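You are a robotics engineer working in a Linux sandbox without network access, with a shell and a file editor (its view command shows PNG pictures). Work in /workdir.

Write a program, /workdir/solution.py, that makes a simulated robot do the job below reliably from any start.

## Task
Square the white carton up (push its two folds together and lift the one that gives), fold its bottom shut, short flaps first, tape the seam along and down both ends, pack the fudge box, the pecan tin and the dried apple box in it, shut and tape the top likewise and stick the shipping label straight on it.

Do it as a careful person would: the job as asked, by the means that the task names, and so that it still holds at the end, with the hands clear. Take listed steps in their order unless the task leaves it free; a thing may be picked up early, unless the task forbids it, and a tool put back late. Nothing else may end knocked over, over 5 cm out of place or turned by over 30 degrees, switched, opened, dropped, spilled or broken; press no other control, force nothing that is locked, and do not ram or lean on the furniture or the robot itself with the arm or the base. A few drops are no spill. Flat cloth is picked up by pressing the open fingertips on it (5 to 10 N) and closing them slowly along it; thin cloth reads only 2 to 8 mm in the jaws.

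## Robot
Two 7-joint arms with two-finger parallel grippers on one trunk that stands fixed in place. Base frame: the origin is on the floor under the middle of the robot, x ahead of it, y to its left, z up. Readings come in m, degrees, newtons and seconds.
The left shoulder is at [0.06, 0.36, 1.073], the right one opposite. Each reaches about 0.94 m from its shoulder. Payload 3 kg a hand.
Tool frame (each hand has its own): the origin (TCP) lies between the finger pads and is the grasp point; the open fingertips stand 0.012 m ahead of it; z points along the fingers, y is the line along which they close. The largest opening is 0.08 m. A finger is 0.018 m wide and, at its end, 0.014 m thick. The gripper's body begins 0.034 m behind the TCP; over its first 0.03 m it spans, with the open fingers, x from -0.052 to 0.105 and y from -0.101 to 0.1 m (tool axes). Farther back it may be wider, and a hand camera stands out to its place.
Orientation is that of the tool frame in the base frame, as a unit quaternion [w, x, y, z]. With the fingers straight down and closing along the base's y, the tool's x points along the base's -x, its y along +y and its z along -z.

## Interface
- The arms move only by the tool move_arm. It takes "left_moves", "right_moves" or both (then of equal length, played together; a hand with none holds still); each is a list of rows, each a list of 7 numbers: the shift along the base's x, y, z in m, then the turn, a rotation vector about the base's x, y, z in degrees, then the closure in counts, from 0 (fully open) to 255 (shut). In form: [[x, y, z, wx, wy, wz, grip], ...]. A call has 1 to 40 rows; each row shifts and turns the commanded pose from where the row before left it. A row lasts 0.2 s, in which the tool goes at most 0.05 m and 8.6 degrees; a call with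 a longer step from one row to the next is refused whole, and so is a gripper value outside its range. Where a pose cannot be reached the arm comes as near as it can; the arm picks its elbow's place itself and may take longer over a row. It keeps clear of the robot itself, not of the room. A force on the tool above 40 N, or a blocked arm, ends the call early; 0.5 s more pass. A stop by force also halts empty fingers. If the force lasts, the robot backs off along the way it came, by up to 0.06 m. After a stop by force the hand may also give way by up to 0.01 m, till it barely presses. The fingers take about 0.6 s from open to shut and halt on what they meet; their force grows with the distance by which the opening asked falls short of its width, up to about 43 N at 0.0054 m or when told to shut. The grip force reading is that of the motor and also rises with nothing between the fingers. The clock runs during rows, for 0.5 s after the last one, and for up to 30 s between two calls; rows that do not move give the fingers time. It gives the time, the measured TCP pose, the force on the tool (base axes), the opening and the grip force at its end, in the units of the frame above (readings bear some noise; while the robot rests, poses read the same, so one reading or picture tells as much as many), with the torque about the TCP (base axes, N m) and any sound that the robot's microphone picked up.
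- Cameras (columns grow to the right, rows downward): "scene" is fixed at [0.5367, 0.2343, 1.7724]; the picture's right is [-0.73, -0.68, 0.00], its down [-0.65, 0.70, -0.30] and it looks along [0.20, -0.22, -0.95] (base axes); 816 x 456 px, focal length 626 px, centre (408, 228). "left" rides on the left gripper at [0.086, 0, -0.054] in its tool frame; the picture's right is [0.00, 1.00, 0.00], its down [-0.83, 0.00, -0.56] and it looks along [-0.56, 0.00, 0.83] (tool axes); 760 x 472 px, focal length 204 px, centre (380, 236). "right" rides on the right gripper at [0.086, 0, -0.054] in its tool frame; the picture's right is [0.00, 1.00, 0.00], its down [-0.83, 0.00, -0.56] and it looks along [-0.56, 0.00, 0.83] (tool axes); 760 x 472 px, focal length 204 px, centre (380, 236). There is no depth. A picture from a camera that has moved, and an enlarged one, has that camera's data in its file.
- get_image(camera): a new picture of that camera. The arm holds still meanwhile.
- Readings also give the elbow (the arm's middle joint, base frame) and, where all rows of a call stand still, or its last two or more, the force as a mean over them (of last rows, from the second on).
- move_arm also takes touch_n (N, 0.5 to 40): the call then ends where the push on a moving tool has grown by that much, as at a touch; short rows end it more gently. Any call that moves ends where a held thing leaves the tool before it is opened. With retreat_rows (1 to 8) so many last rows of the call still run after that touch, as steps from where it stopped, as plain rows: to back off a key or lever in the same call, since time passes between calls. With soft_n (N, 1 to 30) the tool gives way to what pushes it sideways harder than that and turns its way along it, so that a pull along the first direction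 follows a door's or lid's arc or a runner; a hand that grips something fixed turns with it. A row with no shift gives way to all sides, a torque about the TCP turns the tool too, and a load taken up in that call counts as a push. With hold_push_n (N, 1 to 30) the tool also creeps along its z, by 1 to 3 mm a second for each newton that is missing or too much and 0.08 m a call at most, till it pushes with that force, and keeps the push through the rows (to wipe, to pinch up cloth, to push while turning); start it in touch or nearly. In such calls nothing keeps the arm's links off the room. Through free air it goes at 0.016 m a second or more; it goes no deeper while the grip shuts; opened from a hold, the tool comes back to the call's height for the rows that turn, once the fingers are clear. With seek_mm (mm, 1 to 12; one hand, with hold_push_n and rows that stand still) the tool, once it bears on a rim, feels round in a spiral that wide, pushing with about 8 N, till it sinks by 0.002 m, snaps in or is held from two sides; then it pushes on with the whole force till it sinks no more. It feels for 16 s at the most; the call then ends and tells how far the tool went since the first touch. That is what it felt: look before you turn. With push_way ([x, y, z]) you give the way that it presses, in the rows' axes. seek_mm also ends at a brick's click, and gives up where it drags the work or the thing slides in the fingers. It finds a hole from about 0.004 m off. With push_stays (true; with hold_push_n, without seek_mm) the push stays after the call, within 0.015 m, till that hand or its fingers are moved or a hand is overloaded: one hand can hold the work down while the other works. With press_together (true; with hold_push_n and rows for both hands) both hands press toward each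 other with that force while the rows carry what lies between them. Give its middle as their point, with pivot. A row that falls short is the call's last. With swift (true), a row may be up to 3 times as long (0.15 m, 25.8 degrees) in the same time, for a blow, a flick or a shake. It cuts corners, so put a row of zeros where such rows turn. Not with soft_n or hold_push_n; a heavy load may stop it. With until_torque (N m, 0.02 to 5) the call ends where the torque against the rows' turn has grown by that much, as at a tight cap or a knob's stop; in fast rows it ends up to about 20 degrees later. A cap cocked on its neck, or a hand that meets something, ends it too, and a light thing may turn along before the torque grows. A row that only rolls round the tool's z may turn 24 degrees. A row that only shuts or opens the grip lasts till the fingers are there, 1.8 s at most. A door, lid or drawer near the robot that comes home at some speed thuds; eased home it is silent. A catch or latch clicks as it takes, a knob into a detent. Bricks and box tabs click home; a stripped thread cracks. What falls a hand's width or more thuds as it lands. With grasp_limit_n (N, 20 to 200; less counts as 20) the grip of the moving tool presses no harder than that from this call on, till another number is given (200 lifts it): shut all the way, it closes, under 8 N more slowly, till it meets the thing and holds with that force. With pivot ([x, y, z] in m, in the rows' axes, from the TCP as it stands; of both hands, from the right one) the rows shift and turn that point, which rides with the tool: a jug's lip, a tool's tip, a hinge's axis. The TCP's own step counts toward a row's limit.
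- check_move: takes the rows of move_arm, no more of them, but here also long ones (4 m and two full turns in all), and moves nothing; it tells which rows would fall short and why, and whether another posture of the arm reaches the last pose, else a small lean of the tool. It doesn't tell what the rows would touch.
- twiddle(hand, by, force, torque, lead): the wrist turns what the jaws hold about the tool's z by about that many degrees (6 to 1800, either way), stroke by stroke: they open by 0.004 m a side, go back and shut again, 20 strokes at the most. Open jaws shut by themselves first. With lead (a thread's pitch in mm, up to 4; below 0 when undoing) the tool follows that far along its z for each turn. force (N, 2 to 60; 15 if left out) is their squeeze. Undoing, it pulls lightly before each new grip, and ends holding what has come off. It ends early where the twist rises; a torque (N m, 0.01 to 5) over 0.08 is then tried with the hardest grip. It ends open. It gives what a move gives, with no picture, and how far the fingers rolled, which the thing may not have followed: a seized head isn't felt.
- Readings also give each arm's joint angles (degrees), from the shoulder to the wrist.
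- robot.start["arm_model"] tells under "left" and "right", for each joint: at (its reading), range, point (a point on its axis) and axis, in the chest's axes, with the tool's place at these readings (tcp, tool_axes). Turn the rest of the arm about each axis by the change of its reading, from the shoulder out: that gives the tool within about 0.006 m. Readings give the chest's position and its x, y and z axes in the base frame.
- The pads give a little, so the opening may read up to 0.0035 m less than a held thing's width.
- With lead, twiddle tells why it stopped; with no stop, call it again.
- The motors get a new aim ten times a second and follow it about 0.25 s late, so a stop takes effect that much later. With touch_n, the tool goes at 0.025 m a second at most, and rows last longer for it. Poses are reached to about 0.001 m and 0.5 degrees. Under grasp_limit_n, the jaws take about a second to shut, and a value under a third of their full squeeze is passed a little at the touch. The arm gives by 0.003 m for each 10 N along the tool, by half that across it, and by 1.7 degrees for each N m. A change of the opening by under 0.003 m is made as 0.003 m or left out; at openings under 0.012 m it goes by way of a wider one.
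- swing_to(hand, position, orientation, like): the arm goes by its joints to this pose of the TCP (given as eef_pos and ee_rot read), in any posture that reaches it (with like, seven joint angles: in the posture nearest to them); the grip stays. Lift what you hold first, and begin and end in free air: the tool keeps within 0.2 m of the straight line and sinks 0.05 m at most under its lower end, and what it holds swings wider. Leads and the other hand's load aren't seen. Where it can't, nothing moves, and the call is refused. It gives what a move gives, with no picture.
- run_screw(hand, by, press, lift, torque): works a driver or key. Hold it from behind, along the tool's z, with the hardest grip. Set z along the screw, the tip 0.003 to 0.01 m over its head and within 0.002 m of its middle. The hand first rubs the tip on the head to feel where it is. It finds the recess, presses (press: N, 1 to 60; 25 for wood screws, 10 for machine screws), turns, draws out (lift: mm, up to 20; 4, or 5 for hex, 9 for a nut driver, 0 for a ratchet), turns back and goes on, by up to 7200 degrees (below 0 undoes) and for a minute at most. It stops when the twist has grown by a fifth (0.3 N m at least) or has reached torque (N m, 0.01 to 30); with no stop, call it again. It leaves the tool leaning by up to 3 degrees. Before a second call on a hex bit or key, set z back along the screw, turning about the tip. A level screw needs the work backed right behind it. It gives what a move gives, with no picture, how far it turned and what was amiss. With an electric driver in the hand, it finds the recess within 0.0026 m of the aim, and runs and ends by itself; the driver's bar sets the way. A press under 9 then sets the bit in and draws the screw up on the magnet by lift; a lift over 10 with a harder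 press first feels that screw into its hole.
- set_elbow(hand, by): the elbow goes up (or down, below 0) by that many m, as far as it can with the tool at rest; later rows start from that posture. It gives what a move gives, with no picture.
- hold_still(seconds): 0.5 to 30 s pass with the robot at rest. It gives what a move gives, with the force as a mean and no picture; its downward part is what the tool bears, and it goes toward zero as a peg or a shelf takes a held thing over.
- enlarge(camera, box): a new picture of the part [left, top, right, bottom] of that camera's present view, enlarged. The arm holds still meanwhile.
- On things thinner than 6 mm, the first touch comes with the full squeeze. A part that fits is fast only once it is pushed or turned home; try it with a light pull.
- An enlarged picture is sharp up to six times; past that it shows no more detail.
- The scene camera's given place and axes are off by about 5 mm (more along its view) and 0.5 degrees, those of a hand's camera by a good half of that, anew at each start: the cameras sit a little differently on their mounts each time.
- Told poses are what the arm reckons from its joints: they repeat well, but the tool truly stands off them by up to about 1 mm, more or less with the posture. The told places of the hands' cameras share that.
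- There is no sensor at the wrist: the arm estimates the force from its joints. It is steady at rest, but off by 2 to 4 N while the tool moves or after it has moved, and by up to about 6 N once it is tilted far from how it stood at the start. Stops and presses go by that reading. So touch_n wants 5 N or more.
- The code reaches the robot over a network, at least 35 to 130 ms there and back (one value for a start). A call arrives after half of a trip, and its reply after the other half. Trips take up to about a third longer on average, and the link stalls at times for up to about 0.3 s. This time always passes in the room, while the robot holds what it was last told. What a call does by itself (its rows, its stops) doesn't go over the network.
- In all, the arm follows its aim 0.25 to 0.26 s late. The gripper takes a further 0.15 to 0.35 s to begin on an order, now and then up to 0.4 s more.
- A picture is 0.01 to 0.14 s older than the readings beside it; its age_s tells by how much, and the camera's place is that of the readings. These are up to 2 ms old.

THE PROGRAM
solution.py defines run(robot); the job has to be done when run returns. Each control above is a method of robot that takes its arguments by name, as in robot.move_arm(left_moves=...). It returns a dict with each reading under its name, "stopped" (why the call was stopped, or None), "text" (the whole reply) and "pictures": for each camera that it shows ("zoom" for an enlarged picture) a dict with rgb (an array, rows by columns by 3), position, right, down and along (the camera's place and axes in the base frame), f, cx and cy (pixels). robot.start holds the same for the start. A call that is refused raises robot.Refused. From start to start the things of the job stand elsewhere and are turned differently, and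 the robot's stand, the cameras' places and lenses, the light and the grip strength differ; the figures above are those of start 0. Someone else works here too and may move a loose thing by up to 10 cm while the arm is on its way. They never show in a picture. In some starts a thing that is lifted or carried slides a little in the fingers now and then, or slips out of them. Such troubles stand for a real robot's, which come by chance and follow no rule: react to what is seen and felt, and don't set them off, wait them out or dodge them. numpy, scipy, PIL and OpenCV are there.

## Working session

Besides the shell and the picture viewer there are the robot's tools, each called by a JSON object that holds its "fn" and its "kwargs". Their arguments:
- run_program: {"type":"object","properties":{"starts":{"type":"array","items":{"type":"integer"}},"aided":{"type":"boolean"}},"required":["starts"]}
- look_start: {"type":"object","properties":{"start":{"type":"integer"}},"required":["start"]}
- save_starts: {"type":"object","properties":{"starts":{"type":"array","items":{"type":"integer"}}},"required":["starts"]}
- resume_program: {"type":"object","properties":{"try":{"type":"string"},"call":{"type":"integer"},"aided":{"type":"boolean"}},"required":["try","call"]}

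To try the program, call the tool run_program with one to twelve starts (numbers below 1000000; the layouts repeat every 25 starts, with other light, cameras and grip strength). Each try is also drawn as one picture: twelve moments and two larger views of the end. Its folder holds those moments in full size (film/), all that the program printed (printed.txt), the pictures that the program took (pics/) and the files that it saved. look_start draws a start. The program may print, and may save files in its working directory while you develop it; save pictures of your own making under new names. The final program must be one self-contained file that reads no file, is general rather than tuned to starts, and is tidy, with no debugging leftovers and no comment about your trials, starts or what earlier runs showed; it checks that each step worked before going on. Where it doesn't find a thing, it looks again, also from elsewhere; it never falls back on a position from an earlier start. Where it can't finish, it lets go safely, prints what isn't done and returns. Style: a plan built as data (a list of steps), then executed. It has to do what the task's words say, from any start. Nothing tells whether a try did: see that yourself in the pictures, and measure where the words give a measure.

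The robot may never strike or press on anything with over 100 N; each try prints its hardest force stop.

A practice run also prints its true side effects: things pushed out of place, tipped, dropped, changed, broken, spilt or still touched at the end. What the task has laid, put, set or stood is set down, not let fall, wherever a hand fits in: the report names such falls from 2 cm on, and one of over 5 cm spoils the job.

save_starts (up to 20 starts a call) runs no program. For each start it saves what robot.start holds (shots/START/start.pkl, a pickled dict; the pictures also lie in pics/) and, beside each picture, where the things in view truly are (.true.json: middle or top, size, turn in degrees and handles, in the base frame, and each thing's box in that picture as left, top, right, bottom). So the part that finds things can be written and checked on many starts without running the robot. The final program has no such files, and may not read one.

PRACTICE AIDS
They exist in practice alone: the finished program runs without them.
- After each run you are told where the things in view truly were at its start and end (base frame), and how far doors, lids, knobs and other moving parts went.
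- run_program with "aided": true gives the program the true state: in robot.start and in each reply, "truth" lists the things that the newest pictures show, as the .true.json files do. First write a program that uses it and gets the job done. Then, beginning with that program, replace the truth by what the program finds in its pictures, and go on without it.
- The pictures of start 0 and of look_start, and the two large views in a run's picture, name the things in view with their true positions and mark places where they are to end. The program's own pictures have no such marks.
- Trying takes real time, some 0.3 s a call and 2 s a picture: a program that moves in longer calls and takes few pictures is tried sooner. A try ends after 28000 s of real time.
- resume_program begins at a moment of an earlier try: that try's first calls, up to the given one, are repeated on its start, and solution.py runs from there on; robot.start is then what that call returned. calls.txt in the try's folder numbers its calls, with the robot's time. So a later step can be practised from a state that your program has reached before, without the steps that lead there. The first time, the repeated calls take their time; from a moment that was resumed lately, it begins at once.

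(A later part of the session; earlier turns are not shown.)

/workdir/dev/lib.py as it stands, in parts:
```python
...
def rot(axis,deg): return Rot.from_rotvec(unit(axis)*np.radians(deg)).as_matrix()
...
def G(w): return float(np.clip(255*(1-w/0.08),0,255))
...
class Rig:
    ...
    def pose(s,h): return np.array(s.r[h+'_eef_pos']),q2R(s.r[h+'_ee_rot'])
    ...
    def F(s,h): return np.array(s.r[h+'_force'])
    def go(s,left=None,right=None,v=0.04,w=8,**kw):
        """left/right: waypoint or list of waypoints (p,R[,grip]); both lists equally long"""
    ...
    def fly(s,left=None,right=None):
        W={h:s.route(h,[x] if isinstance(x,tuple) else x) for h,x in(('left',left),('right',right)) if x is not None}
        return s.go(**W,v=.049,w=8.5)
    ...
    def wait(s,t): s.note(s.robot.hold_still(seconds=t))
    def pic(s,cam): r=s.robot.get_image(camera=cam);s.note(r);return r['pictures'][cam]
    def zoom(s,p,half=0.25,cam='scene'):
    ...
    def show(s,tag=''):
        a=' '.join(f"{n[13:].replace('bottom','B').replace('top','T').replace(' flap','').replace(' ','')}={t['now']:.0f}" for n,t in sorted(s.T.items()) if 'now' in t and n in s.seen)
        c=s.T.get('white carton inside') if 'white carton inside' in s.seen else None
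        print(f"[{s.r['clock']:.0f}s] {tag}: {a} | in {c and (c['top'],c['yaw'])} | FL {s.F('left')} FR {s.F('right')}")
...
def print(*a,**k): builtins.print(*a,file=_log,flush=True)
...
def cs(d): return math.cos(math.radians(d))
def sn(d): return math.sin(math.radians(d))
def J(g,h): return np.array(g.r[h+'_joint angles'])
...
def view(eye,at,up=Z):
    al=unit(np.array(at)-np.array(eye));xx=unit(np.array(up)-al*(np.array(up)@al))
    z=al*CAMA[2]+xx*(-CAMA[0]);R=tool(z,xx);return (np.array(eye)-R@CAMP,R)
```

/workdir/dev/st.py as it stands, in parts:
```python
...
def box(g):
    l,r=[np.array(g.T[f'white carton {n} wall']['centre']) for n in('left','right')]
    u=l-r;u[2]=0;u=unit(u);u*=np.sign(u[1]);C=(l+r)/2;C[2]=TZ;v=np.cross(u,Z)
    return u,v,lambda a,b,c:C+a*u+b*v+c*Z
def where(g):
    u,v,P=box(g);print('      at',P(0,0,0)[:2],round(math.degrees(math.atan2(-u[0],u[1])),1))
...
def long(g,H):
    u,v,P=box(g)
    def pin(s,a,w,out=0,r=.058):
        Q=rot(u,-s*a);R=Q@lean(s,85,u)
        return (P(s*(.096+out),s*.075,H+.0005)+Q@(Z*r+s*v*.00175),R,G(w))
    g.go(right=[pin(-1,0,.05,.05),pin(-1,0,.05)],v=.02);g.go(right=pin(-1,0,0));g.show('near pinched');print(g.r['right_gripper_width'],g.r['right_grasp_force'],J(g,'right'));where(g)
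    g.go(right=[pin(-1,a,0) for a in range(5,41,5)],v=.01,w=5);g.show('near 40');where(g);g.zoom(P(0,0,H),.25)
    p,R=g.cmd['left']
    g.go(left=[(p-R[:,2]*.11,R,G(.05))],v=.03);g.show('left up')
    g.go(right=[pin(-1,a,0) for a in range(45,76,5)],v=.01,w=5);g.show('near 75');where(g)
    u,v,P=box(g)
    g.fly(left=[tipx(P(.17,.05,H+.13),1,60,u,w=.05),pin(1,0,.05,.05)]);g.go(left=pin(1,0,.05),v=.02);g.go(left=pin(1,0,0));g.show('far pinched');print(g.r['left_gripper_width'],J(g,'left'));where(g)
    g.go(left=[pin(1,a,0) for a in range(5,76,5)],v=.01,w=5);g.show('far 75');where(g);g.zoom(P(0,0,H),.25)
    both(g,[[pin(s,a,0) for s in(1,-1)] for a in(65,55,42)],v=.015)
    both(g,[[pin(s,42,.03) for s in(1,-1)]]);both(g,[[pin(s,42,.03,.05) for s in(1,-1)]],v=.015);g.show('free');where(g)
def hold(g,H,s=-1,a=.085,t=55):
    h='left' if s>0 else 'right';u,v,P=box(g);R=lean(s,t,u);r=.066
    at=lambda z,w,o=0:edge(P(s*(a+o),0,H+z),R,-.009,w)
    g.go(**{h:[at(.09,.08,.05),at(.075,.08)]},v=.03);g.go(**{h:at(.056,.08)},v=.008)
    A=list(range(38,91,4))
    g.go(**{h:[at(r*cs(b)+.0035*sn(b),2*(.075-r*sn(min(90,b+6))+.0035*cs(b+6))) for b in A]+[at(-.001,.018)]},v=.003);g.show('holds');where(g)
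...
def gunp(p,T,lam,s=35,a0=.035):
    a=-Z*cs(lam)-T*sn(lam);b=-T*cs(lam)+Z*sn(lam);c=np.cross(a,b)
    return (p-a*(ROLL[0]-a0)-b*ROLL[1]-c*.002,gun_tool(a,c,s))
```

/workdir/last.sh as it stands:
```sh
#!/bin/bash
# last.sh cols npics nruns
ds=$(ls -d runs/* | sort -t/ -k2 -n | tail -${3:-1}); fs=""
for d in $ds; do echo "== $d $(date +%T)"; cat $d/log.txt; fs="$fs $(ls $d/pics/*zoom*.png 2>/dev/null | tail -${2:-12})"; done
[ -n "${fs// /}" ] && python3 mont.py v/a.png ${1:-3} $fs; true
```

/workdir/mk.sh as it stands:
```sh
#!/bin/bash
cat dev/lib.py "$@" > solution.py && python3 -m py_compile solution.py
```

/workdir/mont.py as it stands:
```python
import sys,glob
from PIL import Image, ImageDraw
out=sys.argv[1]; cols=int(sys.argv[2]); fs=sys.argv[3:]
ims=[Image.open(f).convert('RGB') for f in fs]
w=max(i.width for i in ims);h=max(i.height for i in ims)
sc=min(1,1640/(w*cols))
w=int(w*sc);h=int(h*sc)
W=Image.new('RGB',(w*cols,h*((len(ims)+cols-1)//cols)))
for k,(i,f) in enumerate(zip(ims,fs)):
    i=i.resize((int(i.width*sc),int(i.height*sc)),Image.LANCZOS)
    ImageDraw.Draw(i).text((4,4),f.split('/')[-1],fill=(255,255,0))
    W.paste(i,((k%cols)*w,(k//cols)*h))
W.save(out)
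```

View /workdir/v/a.png

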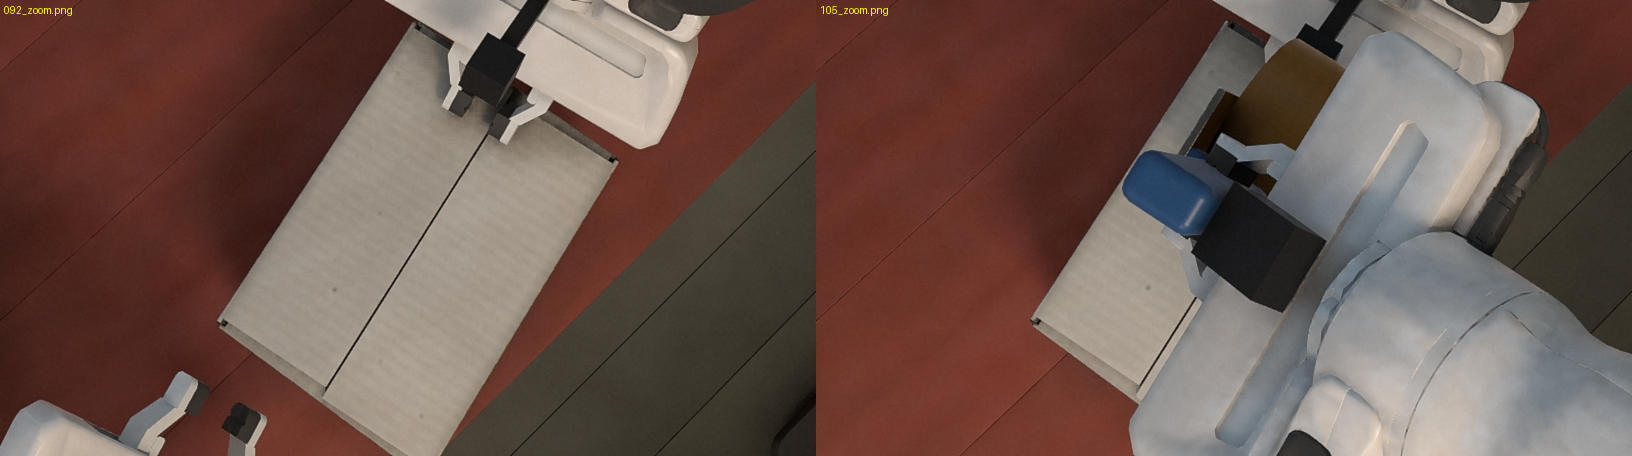

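```bash
cd /workdir
cat runs/013_start14/log.txt | cut -c1-260
cat > dev/e1.py <<'E'
def main(robot):
    g=Rig(robot,(255,G(.018)));g.pic('scene');H=.176;u,v,P=box(g)
    gp=lambda a,z,lam:gunp(P(a,0,H+z),u,lam,s=29.5,a0=.027)
    g.fly(left=[gp(.25,.1,25),gp(.04,.05,25)]);print(J(g,'left'));g.wait(.5);F0=g.F('left');g.pic('left');print(g.T['blue tape gun'],g.pose('left')[0],F0)
    z=.022
    while z>0:
        z-=.002;g.go(left=gp(.04,z,25),v=.002);f=g.F('left')-F0
        if f[2]>10: break
    print(z,f,repr(g.r['text'].split('clock')[0]));g.wait(1)
    g.go(left=gp(.095,z,25),v=.005);print(' rolled',g.F('left')-F0,g.r['text'].split('clock')[0]);where(g)
    g.zoom(P(.05,0,H),.15,'right');g.zoom(P(0,0,H),.25)
    g.go(left=gp(.11,z+.03,25),v=.005);print(' lift',g.F('left')-F0,g.r['text'].split('clock')[0]);where(g)
    g.zoom(P(.05,0,H),.15,'right');g.zoom(P(0,0,H),.25);print([t for t in g.T.values() if 'tape' in t['name']])
E
./mk.sh dev/st.py dev/e1.py
```

```text
  route doubtful left [0.6103 0.3521 0.8397] 0.027 [  16.   28.  -14.  144.    0.  -31. -171.]
[ 106.1  -53.8 -113.9  135.  -141.4   37.3  -78.6]
[ 119.2  -65.2 -123.3  117.1 -139.7   35.1  -85.4] [ 2.6  2.1 26.3]
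0.022 39.0 [ 1.5  1.6 28.8] [0.17, 3.03, -0.51]
0.022 [ 2.6  3.8 -4.6] [-0.31, 0.58, -0.46] {'name': 'blue tape gun', 'centre': [0.761, 0.376, 0.869], 'size': [0.307, 0.125, 0.058], 'yaw': 3.0, 'tilt': 9, 'foot_top_z': [0.817, 0.921], 'handles': [[0.669, 0.354, 0.855]]} [0.681  0.3558 0.869 ]
[ 72.6 -17.4 -75.7 133.8 -67.   11.2  52. ] [ 0.7485 -0.2838 -0.3101]
0.022 [ 2.3  2.1 -4.2] [0.05, 0.03, -0.49] {'name': 'blue tape gun', 'centre': [0.65, 0.333, 1.02], 'size': [0.307, 0.125, 0.058], 'yaw': 174.0, 'tilt': 82, 'foot_top_z': [0.863, 1.177], 'handles': [[0.663, 0.349, 1.113]]} [0.6498 0.3494 1.1006]
[ 16.1  31.7  22.1 105.8 119.5  31.4  32.1]
```

{"fn": "resume_program", "kwargs": {"try": "034_start37", "call": 76, "aided": true}}

```text
start 37: the program ran to its end; ended at 159 s after 20 calls; force stops 0; side effects: gift carton back bottom is still touched; gift carton front bottom is still touched; gift gun is still touched; picture: runs/035_start37/film.png
truly, at the start (base frame, m): fudge box middle [0.677, -0.237, 0.758], turned 3.0 degrees; white carton inside top [0.643, 0.178, 0.818], turned -89.0 degrees; pecan tin middle [0.507, -0.434, 0.771], turned -43.0 degrees; dried apple box middle [0.642, -0.367, 0.76], turned -29.0 degrees; shipping label middle [0.803, -0.216, 0.815], turned -115.0 degrees; white carton left bottom flap middle [0.602, 0.213, 0.748], turned to 0.0 degrees (shut 90.0, open 0.0); white carton left wall middle [0.687, 0.214, 0.748], turned to 2.0 degrees (shut 90.0, open 0.0); white carton front bottom flap middle [0.599, 0.177, 0.742], turned to 0.0 degrees (shut 90.0, open 0.0); white carton left top flap middle [0.772, 0.216, 0.748], turned to 0.0 degrees (shut 90.0, open 0.0); white carton front top flap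 middle [0.776, 0.18, 0.742], turned to 0.0 degrees (shut 90.0, open 0.0); white carton back bottom flap middle [0.601, 0.027, 0.751], turned to 0.0 degrees (shut 90.0, open 0.0); white carton back wall middle [0.69, 0.029, 0.751], turned to 178.0 degrees (shut 90.0, open 0.0); white carton back top flap middle [0.779, 0.031, 0.751], turned to 0.0 degrees (shut 90.0, open 0.0)
truly, at the end (base frame, m): white carton middle [0.599, 0.12, 0.866], turned -89.0 degrees; white carton inside top [0.676, 0.121, 0.911], turned -89.0 degrees; dried apple box middle [0.642, -0.367, 0.76], turned -29.0 degrees; shipping label middle [0.803, -0.216, 0.815], turned -115.0 degrees; white carton right bottom flap middle [0.679, 0.044, 0.913], turned to 90.0 degrees (shut 90.0, open 0.0); white carton right wall middle [0.677, 0.006, 0.866], turned to 87.4 degrees (shut 90.0, open 0.0); white carton back bottom flap middle [0.715, 0.115, 0.917], turned to 90.3 degrees (shut 90.0, open 0.0); blue tape gun middle [0.679, 0.24, 1.106], turned -92.0 degrees; white carton front bottom flap middle [0.638, 0.121, 0.917], turned to 90.3 degrees (shut 90.0, open 0.0); white carton back wall middle [0.753, 0.115, 0.866], turned to 92.6 degrees (shut 90.0, open 0.0); white carton left bottom flap middle [0.674, 0.192, 0.913], turned to 90.0 degrees (shut 90.0, open 0.0); white carton left wall middle [0.675, 0.23, 0.866], turned to 87.4 degrees (shut 90.0, open 0.0); white carton left top flap middle [0.675, 0.23, 0.782], turned to -0.1 degrees (shut 90.0, open 0.0); label feeder middle [0.826, -0.227, 0.777], turned -115.0 degrees; leaflet middle [1.093, -0.117, 0.873], turned -107.0 degrees
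truly, parts that move: white carton left bottom flap turns from 90 (shut) to 0 (open) degrees: 0 at the start, 0 to 90 on the way, 90 at the end; white carton left wall turns from 90 (shut) to 0 (open) degrees: 2 at the start, 2 to 87.5 on the way, 87.4 at the end; white carton front bottom flap turns from 90 (shut) to 0 (open) degrees: 0 at the start, 0 to 90.3 on the way, 90.3 at the end; white carton left top flap turns from 90 (shut) to 0 (open) degrees: 0 at the start, -0.1 to 0 on the way, -0.1 at the end; white carton front top flap turns from 90 (shut) to 0 (open) degrees: 0 at the start, 0 to 3.5 on the way, 2.9 at the end; white carton back bottom flap turns from 90 (shut) to 0 (open) degrees: 0 at the start, 0 to 90.3 on the way, 90.3 at the end; white carton back wall turns from 90 (shut) to 0 (open) degrees: 178 at the start, 92.5 to 178 on the way, 92.6 at the end; white carton back top flap turns from 90 (shut) to 0 (open) degrees: 0 at the start, 0 to 1.3 on the way, 0.9 at the end
```

```bash
cd /workdir; ./last.sh 2 4 1
```

```text
== runs/035_start37 15:38:41
[  19.8    2.7   -3.2  106.4  160.3   -8.2 -130.8]
{'name': 'blue tape gun', 'centre': [0.679, 0.171, 1.117], 'size': [0.307, 0.125, 0.058], 'yaw': -92.0, 'tilt': 89, 'foot_top_z': [0.951, 1.283], 'handles': [[0.68, 0.227, 1.194]]} [0.6769 0.2146 1.1693] [ 2.4  2.6 -6.1]
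0.009999999999999993 [ 0.2  2.6 12.3] ''
 rolled [ 0.4 -1.2 10.7] 
      at [0.676 0.118] 0.5
 lift [ 0.8 -1.5 -0.8] 
      at [0.676 0.118] 0.5
[{'name': 'blue tape gun', 'centre': [0.679, 0.24, 1.106], 'size': [0.307, 0.125, 0.058], 'yaw': -92.0, 'tilt': 89, 'foot_top_z': [0.94, 1.272], 'handles': [[0.68, 0.296, 1.183]]}]
```

View /workdir/v/a.png

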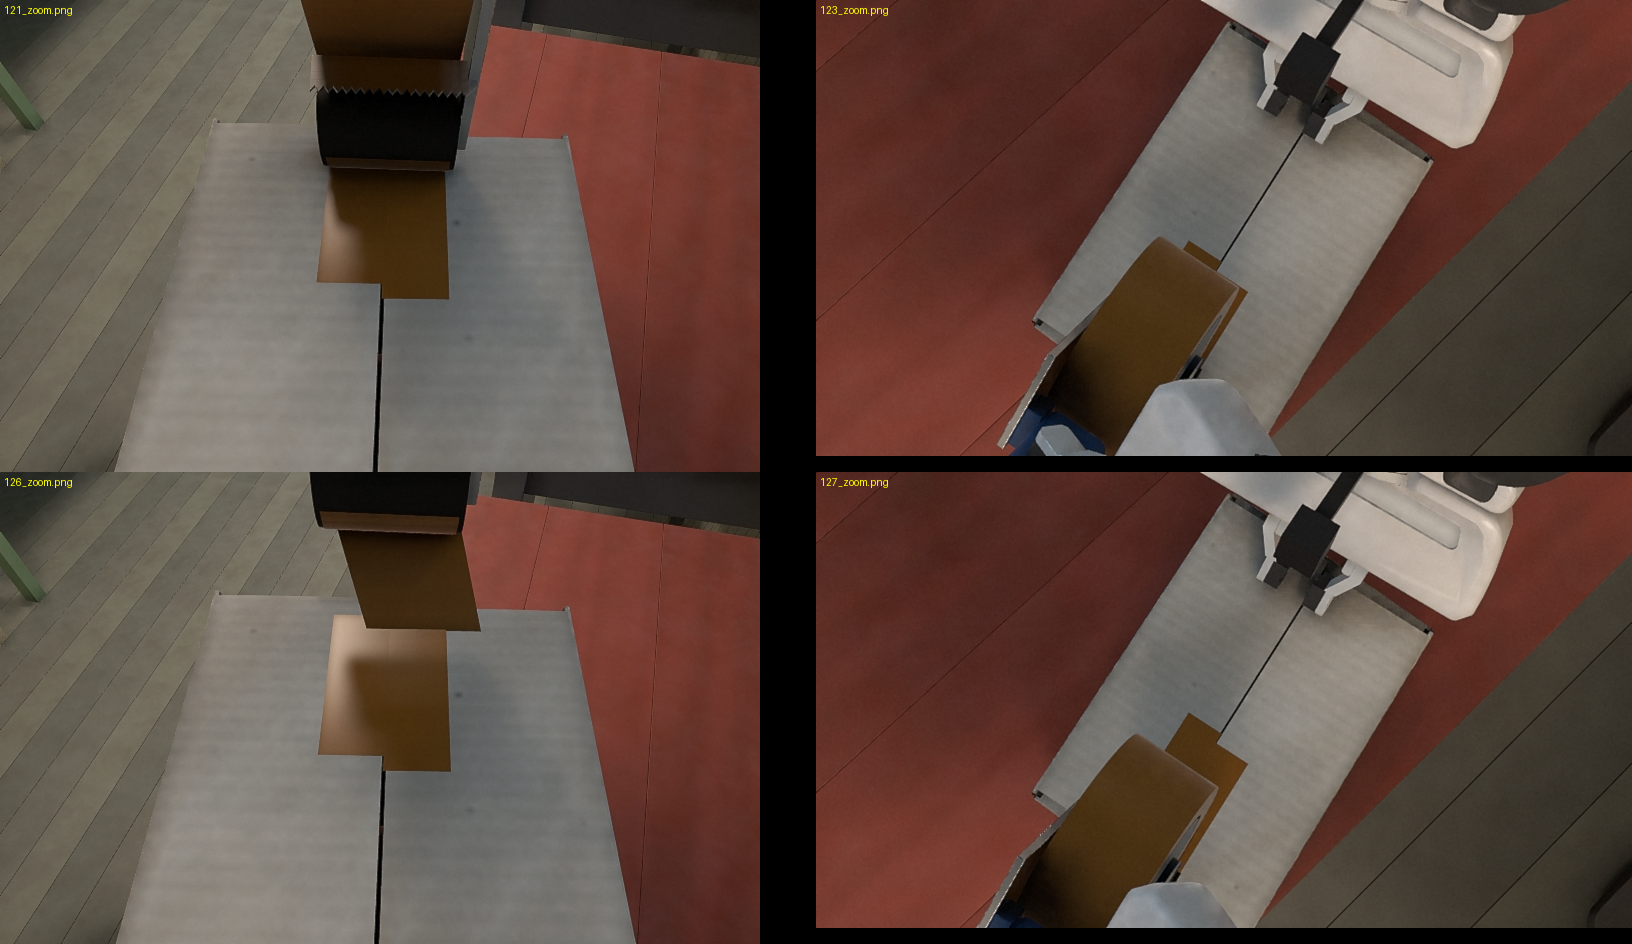

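```bash
cd /workdir
cat runs/035*/calls.txt | tail -21 | tr '\n' ';'
cat > dev/e1.py <<'E'
def main(robot):
    g=Rig(robot,(255,G(.018)));g.pic('scene');H=.176;u,v,P=box(g)
    gp=lambda a,z,lam:gunp(P(a,0,H+z),u,lam,s=29.5,a0=.027)
    F0=np.array([2.4,2.6,-6.1])
    def sh(t): print(t,(g.F('left')-F0).round(1),g.F('right'),g.r['left_wrist_torque'],repr(g.r['text'].split('clock')[0]),g.r.get('left_gripper_width'));where(g)
    g.go(left=[gp(.095,.02,25),gp(.095,.012,25),gp(.108,.012,40)],v=.005,w=4);sh('edge')
    g.go(left=[gp(.1105+.012*sn(k),.012*cs(k),40+k*20/90) for k in range(0,91,15)],v=.005,w=4);sh('corner');print(J(g,'left'))
    g.go(left=gp(.1225,-.02,60),v=.005);sh('wall 20');g.zoom(P(.11,0,H),.12)
    g.go(left=gp(.1225,-.045,60),v=.005);sh('wall 45');g.zoom(P(.11,0,H),.12)
    for lam in(50,42,35,28):
        # pivot about the blade once it is on the wall
        o=max(0,.0288*sn(47-lam+0)) if lam<47 else 0
        g.go(left=gp(.1225+o*.7,-.045,lam),v=.005,w=3);sh(f'lam {lam}')
    g.go(left=gp(.17,-.045,28),v=.005);sh('away');g.zoom(P(.13,0,H),.12)
    g.go(left=gp(.25,.03,28),v=.02);sh('away');g.zoom(P(.13,0,H),.2)
    p,R=g.cmd['right'];g.go(right=(p+Z*.05,R),v=.005);g.wait(3);g.pic('scene');g.show('released');g.zoom(P(0,0,H),.2)
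    g.go(left=gp(.3,.15,10),v=.03)
    g.fly(right=view(P(.02,-.2,H+.12),P(.05,0,H)));g.zoom(P(0,0,H),.2,'right')
E
./mk.sh dev/st.py dev/e1.py
```

```text
76 137.9 s get_image;77 138.0 s get_image;78 143.7 s move_arm;79 144.7 s hold_still;80 144.8 s get_image;81 148.4 s move_arm;82 149.2 s move_arm;83 150.0 s move_arm;84 150.7 s move_arm;85 151.5 s move_arm;86 152.3 s move_arm;87 153.9 s hold_still;88 156.6 s move_arm;89 156.7 s get_image;90 156.8 s enlarge;91 156.9 s get_image;92 157.0 s enlarge;93 159.0 s move_arm;94 159.1 s get_image;95 159.2 s enlarge;96 159.2 s enlarge;
```

{"fn": "resume_program", "kwargs": {"try": "035_start37", "call": 96, "aided": true}}

```text
start 37: the program ran to its end; ended at 197 s after 24 calls; force stops 0; side effects: gift gun is still touched; picture: runs/036_start37/film.png
truly, at the start (base frame, m): fudge box middle [0.677, -0.237, 0.758], turned 3.0 degrees; white carton inside top [0.643, 0.178, 0.818], turned -89.0 degrees; pecan tin middle [0.507, -0.434, 0.771], turned -43.0 degrees; dried apple box middle [0.642, -0.367, 0.76], turned -29.0 degrees; shipping label middle [0.803, -0.216, 0.815], turned -115.0 degrees; white carton left bottom flap middle [0.602, 0.213, 0.748], turned to 0.0 degrees (shut 90.0, open 0.0); white carton left wall middle [0.687, 0.214, 0.748], turned to 2.0 degrees (shut 90.0, open 0.0); white carton front bottom flap middle [0.599, 0.177, 0.742], turned to 0.0 degrees (shut 90.0, open 0.0); white carton left top flap middle [0.772, 0.216, 0.748], turned to 0.0 degrees (shut 90.0, open 0.0); white carton front top flap middle [0.776, 0.18, 0.742], turned to 0.0 degrees (shut 90.0, open 0.0); white carton back bottom flap middle [0.601, 0.027, 0.751], turned to 0.0 degrees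 (shut 90.0, open 0.0); white carton back wall middle [0.69, 0.029, 0.751], turned to 178.0 degrees (shut 90.0, open 0.0); white carton back top flap middle [0.779, 0.031, 0.751], turned to 0.0 degrees (shut 90.0, open 0.0)
truly, at the end (base frame, m): white carton middle [0.598, 0.117, 0.866], turned -88.0 degrees; fudge box middle [0.677, -0.237, 0.758], turned 3.0 degrees; white carton inside top [0.675, 0.12, 0.911], turned -88.0 degrees; pecan tin middle [0.507, -0.434, 0.771], turned -43.0 degrees; dried apple box middle [0.642, -0.367, 0.76], turned -29.0 degrees; shipping label middle [0.803, -0.216, 0.815], turned -115.0 degrees; white carton front bottom flap middle [0.636, 0.119, 0.917], turned to 90.3 degrees (shut 90.0, open 0.0); blue tape gun middle [0.679, 0.391, 1.214], turned -93.0 degrees; white carton right bottom flap middle [0.678, 0.043, 0.913], turned to 90.0 degrees (shut 90.0, open 0.0); white carton back bottom flap middle [0.713, 0.114, 0.917], turned to 90.3 degrees (shut 90.0, open 0.0); white carton left bottom flap middle [0.671, 0.19, 0.913], turned to 90.0 degrees (shut 90.0, open 0.0); white carton back wall middle [0.752, 0.115, 0.866], turned to 92.6 degrees (shut 90.0, open 0.0); white carton left wall middle [0.672, 0.228, 0.866], turned to 87.4 degrees (shut 90.0, open 0.0); white carton front top flap middle [0.599, 0.117, 0.778], turned to 2.1 degrees (shut 90.0, open 0.0); white carton left top flap middle [0.672, 0.228, 0.782], turned to -0.1 degrees (shut 90.0, open 0.0); white carton back top flap middle [0.751, 0.115, 0.778], turned to 1.2 degrees (shut 90.0, open 0.0)
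truly, parts that move: white carton left bottom flap turns from 90 (shut) to 0 (open) degrees: 0 at the start, 0 to 90 on the way, 90 at the end; white carton left wall turns from 90 (shut) to 0 (open) degrees: 2 at the start, 2 to 87.4 on the way, 87.4 at the end; white carton front bottom flap turns from 90 (shut) to 0 (open) degrees: 0 at the start, 0 to 90.3 on the way, 90.3 at the end; white carton left top flap turns from 90 (shut) to 0 (open) degrees: 0 at the start, -0.1 to 0 on the way, -0.1 at the end; white carton front top flap turns from 90 (shut) to 0 (open) degrees: 0 at the start, 0 to 2.1 on the way, 2.1 at the end; white carton back bottom flap turns from 90 (shut) to 0 (open) degrees: 0 at the start, 0 to 90.3 on the way, 90.3 at the end; white carton back wall turns from 90 (shut) to 0 (open) degrees: 178 at the start, 92.6 to 178 on the way, 92.6 at the end; white carton back top flap turns from 90 (shut) to 0 (open) degrees: 0 at the start, 0 to 1.2 on the way, 1.2 at the end
```

```bash
cd /workdir; ./last.sh 2 6 1
```

```text
== runs/036_start37 15:41:37
edge [ 0.7 -0.5  5.7] [1.2 0.  6.4] [-0.28, 0.23, -0.6] '' 0.0218
      at [0.6765 0.118 ] 0.8
corner [0.6 1.2 0.6] [ 1.3 -0.2  7.1] [0.27, 0.08, -0.85] '' 0.0221
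      at [0.676 0.117] 1.0
[ 37.7   5.8 -48.2 131.4 125.1  45.2 -78.1]
wall 20 [0.1 1.5 1.2] [ 0.4 -1.1  7.9] [0.43, 0.14, -0.78] '' 0.0221
      at [0.676  0.1165] 1.0
wall 45 [0.4 1.6 1.9] [ 0.7 -0.8  6.7] [0.51, 0.2, -0.81] '' 0.0221
      at [0.6755 0.117 ] 1.3
lam 50 [1.1 1.4 0.8] [ 1.3 -0.4  7.3] [0.24, 0.05, -0.94] '' 0.0221
      at [0.675  0.1165] 1.5
lam 42 [1.4 2.6 2.3] [1.2 0.  7.4] [0.45, 0.03, -0.94] '' 0.0221
      at [0.675  0.1165] 1.5
lam 35 [0.7 3.3 1.3] [1.2 0.  7.4] [0.19, 0.35, -1.06] '' 0.0221
      at [0.675  0.1165] 1.5
lam 28 [1.7 2.9 2.1] [ 1.2 -0.1  7.3] [0.37, 0.31, -0.79] '' 0.0221
      at [0.675 0.116] 1.5
away [ 0.8 -0.2  1.3] [ 1.3 -0.2  7.3] [0.0, 0.06, -0.82] '' 0.0221
      at [0.675  0.1165] 1.5
away [-0.4  0.1  1.1] [ 1.3 -0.7  7.6] [-0.05, -0.06, -0.86] '' 0.0221
      at [0.675  0.1165] 1.5
[190s] released: backB=90 backT=1 backwall=93 frontB=90 leftB=90 leftT=-0 leftwall=87 rightB=90 rightwall=87 | in ([0.675, 0.12, 0.911], -88.0) | FL [ 2.   3.  -5.1] FR [ 0.7  0.1 -3. ]
  route doubtful right [0.5343 0.1455 0.9535] 0.033 [111.  97. -79.  83. 162. -23. 116.]
  off right [ 0.0681 -0.0529  0.01  ] [-17.2059  16.4897  32.8515] [104.1  56.4 -68.8 113.4 163.5  35.4  56. ] ''
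```

View /workdir/v/a.png

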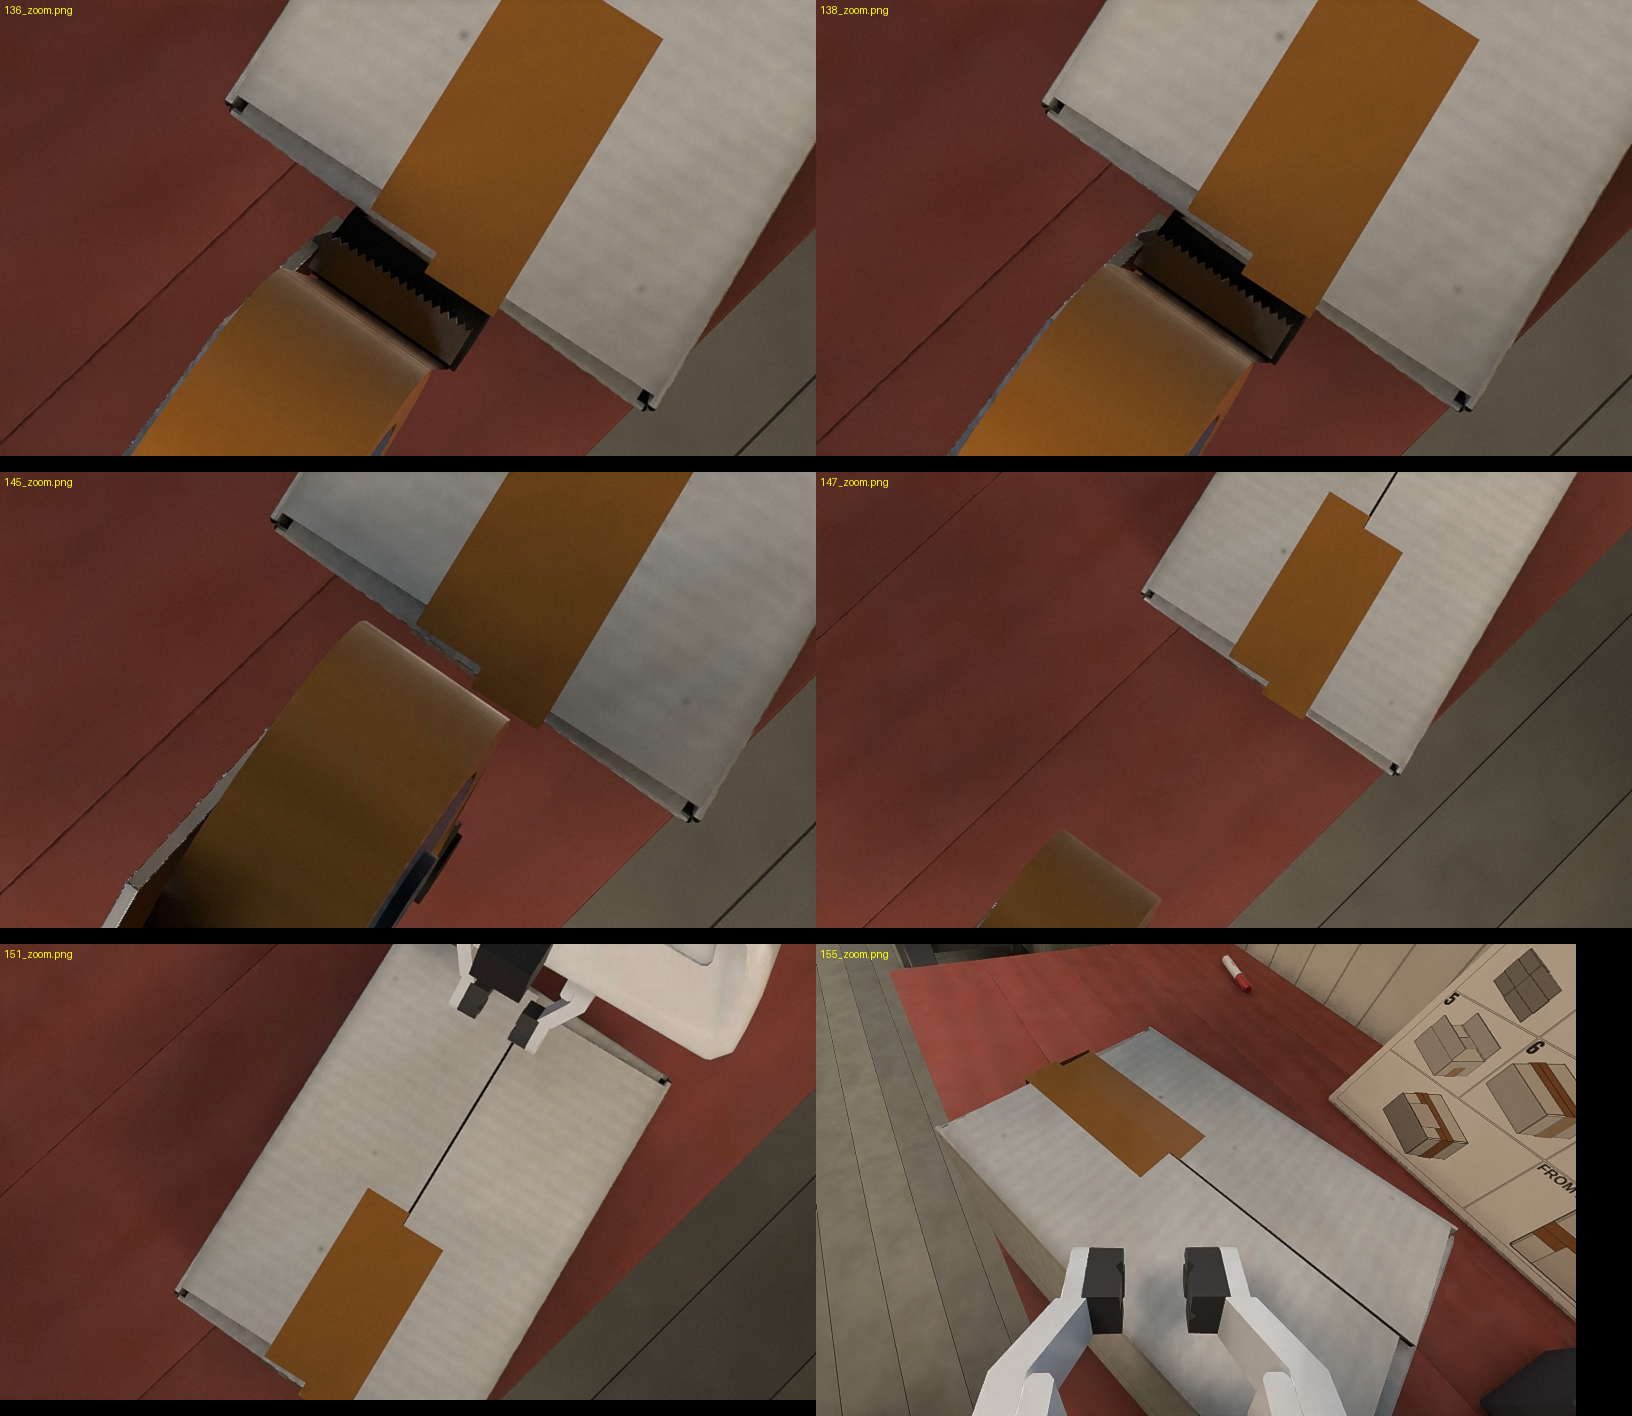

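```bash
cd /workdir; ls runs/036_start37/film; python3 -c "
from PIL import Image
im=Image.open('runs/036_start37/film.png');print(im.size);w,h=im.size
im.crop((0,int(h*.55),w,h)).save('v/a.png')"; cat runs/036*/calls.txt | tail -25 | tr '\n' ';'
```

```text
00_138s.png
01_148s.png
02_148s.png
03_157s.png
04_159s.png
05_170s.png
06_170s.png
07_171s.png
08_182s.png
09_190s.png
10_190s.png
11_197s.png
(1280, 1000)
96 159.2 s enlarge;97 159.3 s get_image;98 164.1 s move_arm;99 169.5 s move_arm;100 170.9 s move_arm;101 171.0 s get_image;102 171.1 s enlarge;103 172.7 s move_arm;104 172.7 s enlarge;105 174.9 s move_arm;106 176.7 s move_arm;107 178.3 s move_arm;108 179.9 s move_arm;109 182.2 s move_arm;110 182.3 s enlarge;111 184.1 s move_arm;112 184.2 s enlarge;113 186.8 s move_arm;114 190.4 s hold_still;115 190.4 s get_image;116 190.5 s enlarge;117 192.1 s move_arm;118 197.3 s move_arm;119 197.3 s get_image;120 197.4 s enlarge;
```

View /workdir/v/a.png

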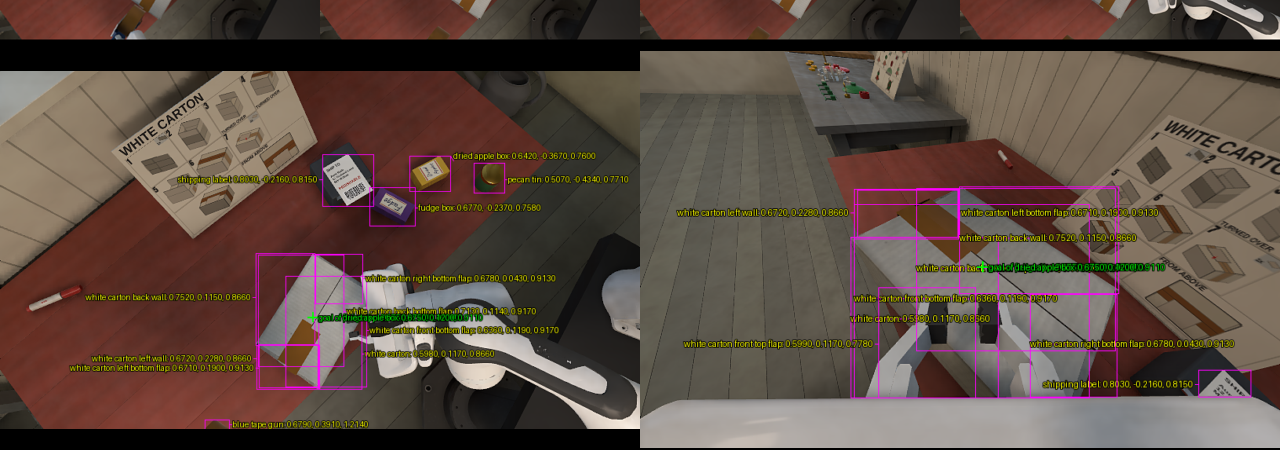

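```bash
cd /workdir; cat > dev/e1.py <<'E'
def main(robot):
    g=Rig(robot,(255,G(.018)));g.pic('scene');H=.176;u,v,P=box(g)
    gp=lambda a,z,lam:gunp(P(a,0,H+z),u,lam,s=29.5,a0=.027)
    F0=np.array([2.4,2.6,-6.1])
    def sh(t): print(t,(g.F('left')-F0).round(1),g.r['left_wrist_torque'],repr(g.r['text'].split('clock')[0]),g.r.get('left_gripper_width'));where(g)
    g.go(right=(P(-.33,0,.2),None),v=.04)
    g.fly(left=[gunp(P(.28,-.02,.1),rot(Z,-35)@u,0,s=29.5,a0=.027)]);print(J(g,'left'));g.zoom(P(.11,0,H-.04),.13,'left')
    g.fly(left=[gp(.25,.06,0),gp(-.15,.06,0),gp(-.15,-.045,-3)]);print(J(g,'left'))
    g.go(left=gp(-.128,-.045,-3),v=.005);sh('near');g.zoom(P(-.11,0,H-.03),.1,'right')
    g.go(left=gp(-.121,-.045,-3),v=.002);sh('touch')
    g.go(left=gp(-.119,-.02,-3),v=.003);sh('up');g.zoom(P(-.11,0,H-.03),.1,'right')
    g.go(left=gp(-.117,-.002,-3),v=.003);sh('up')
    g.go(left=[gp(-.105-.012*cs(k),.012*sn(k),-3+k*20/90) for k in range(0,91,15)],v=.005,w=4);sh('corner');g.zoom(P(-.11,0,H-.03),.1,'right')
    g.go(left=gp(-.04,.012,17),v=.01);sh('top');g.zoom(P(-.11,0,H-.03),.1,'right')
    for lam in(0,-20,-35):
        g.go(left=gp(-.04,.012,lam),v=.02,w=5);sh(f'lam {lam}')
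    g.go(left=gp(-.03,.05,-35),v=.01);sh('lift');g.zoom(P(-.07,0,H),.1,'right')
E
./mk.sh dev/st.py dev/e1.py
```

```text
(no output)
```

{"fn": "resume_program", "kwargs": {"try": "036_start37", "call": 116, "aided": true}}

```text
start 37: the program ran to its end; ended at 222 s after 26 calls; force stops 0; side effects: gift gun is still touched; picture: runs/037_start37/film.png
truly, at the start (base frame, m): fudge box middle [0.677, -0.237, 0.758], turned 3.0 degrees; white carton inside top [0.643, 0.178, 0.818], turned -89.0 degrees; pecan tin middle [0.507, -0.434, 0.771], turned -43.0 degrees; dried apple box middle [0.642, -0.367, 0.76], turned -29.0 degrees; shipping label middle [0.803, -0.216, 0.815], turned -115.0 degrees; white carton left bottom flap middle [0.602, 0.213, 0.748], turned to 0.0 degrees (shut 90.0, open 0.0); white carton left wall middle [0.687, 0.214, 0.748], turned to 2.0 degrees (shut 90.0, open 0.0); white carton front bottom flap middle [0.599, 0.177, 0.742], turned to 0.0 degrees (shut 90.0, open 0.0); white carton left top flap middle [0.772, 0.216, 0.748], turned to 0.0 degrees (shut 90.0, open 0.0); white carton front top flap middle [0.776, 0.18, 0.742], turned to 0.0 degrees (shut 90.0, open 0.0); white carton back bottom flap middle [0.601, 0.027, 0.751], turned to 0.0 degrees (shut 90.0, open 0.0); white carton back wall middle [0.69, 0.029, 0.751], turned to 178.0 degrees (shut 90.0, open 0.0); white carton back top flap middle [0.779, 0.031, 0.751], turned to 0.0 degrees (shut 90.0, open 0.0)
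truly, at the end (base frame, m): white carton middle [0.599, 0.125, 0.866], turned -87.0 degrees; fudge box middle [0.677, -0.237, 0.758], turned 3.0 degrees; white carton inside top [0.675, 0.129, 0.911], turned -87.0 degrees; pecan tin middle [0.507, -0.434, 0.771], turned -43.0 degrees; dried apple box middle [0.642, -0.367, 0.76], turned -29.0 degrees; shipping label middle [0.803, -0.216, 0.815], turned -115.0 degrees; blue tape gun middle [0.684, -0.037, 1.053], turned 92.0 degrees; label feeder middle [0.826, -0.227, 0.777], turned -115.0 degrees; white carton right bottom flap middle [0.681, 0.053, 0.913], turned to 90.0 degrees (shut 90.0, open 0.0); white carton right wall middle [0.681, 0.014, 0.866], turned to 87.4 degrees (shut 90.0, open 0.0); white carton back bottom flap middle [0.714, 0.125, 0.917], turned to 90.3 degrees (shut 90.0, open 0.0); white carton right top flap middle [0.681, 0.014, 0.782], turned to 0.1 degrees (shut 90.0, open 0.0); white carton front bottom flap middle [0.637, 0.127, 0.917], turned to 90.3 degrees (shut 90.0, open 0.0); white carton back wall middle [0.752, 0.127, 0.866], turned to 92.6 degrees (shut 90.0, open 0.0); white carton left bottom flap middle [0.67, 0.2, 0.913], turned to 90.0 degrees (shut 90.0, open 0.0); white carton back top flap middle [0.752, 0.127, 0.778], turned to 1.0 degrees (shut 90.0, open 0.0)
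truly, parts that move: white carton left bottom flap turns from 90 (shut) to 0 (open) degrees: 0 at the start, 0 to 90 on the way, 90 at the end; white carton left wall turns from 90 (shut) to 0 (open) degrees: 2 at the start, 2 to 87.4 on the way, 87.4 at the end; white carton front bottom flap turns from 90 (shut) to 0 (open) degrees: 0 at the start, 0 to 90.3 on the way, 90.3 at the end; white carton left top flap turns from 90 (shut) to 0 (open) degrees: 0 at the start, -0.1 to 0 on the way, -0.1 at the end; white carton front top flap turns from 90 (shut) to 0 (open) degrees: 0 at the start, 0 to 2 on the way, 2 at the end; white carton back bottom flap turns from 90 (shut) to 0 (open) degrees: 0 at the start, 0 to 90.3 on the way, 90.3 at the end; white carton back wall turns from 90 (shut) to 0 (open) degrees: 178 at the start, 92.6 to 178 on the way, 92.6 at the end; white carton back top flap turns from 90 (shut) to 0 (open) degrees: 0 at the start, 0 to 1 on the way, 1 at the end
```

```bash
cd /workdir; ./last.sh 2 6 1
```

```text
== runs/037_start37 15:45:02
[  48.3   -5.9  -51.7  136.2  100.6   29.2 -125.6]
  route doubtful left [ 0.6822 -0.0678  1.184 ] 0.048 [  76.   44.  -51.   65.  162.  -31. -120.]
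  route doubtful left [ 0.6826 -0.0787  1.0769] 0.041 [  75.   55.  -50.   63.  162.  -31. -114.]
[-79.2 -76.8  95.5  98.6  61.8  23.3  14.8]
near [0.5 0.2 0.9] [-0.28, 0.05, -0.61] '' 0.0221
      at [0.6745 0.116 ] 1.8
touch [ 1.4 -0.2  1.2] [-0.29, 0.26, -0.69] '' 0.0221
      at [0.675  0.1175] 2.1
up [ 0.2 -0.1 -0.4] [-0.18, 0.09, -0.71] '' 0.0221
      at [0.675 0.122] 2.6
up [ 0.8  1.4 -0.2] [-0.39, 0.03, -0.74] '' 0.0221
      at [0.6755 0.1245] 2.8
corner [ 0.  -2.1  3.3] [-0.19, 0.25, -0.66] '' 0.0221
      at [0.6755 0.126 ] 2.8
top [ 0.  -1.2  8.6] [-0.46, -0.06, -0.71] '' 0.0221
      at [0.6755 0.126 ] 2.8
lam 0 [1.4 2.9 8.1] [-0.18, 0.17, -0.75] '' 0.0221
      at [0.6755 0.126 ] 2.8
lam -20 [0.8 2.9 5.8] [0.04, 0.22, -0.62] '' 0.0221
      at [0.6755 0.126 ] 2.8
lam -35 [0.6 3.8 7.7] [0.34, 0.46, -0.58] '' 0.0221
      at [0.6755 0.126 ] 2.8
lift [1.4 2.4 0.7] [-0.5, 0.22, -0.74] '' 0.0221
      at [0.6755 0.126 ] 2.8
```

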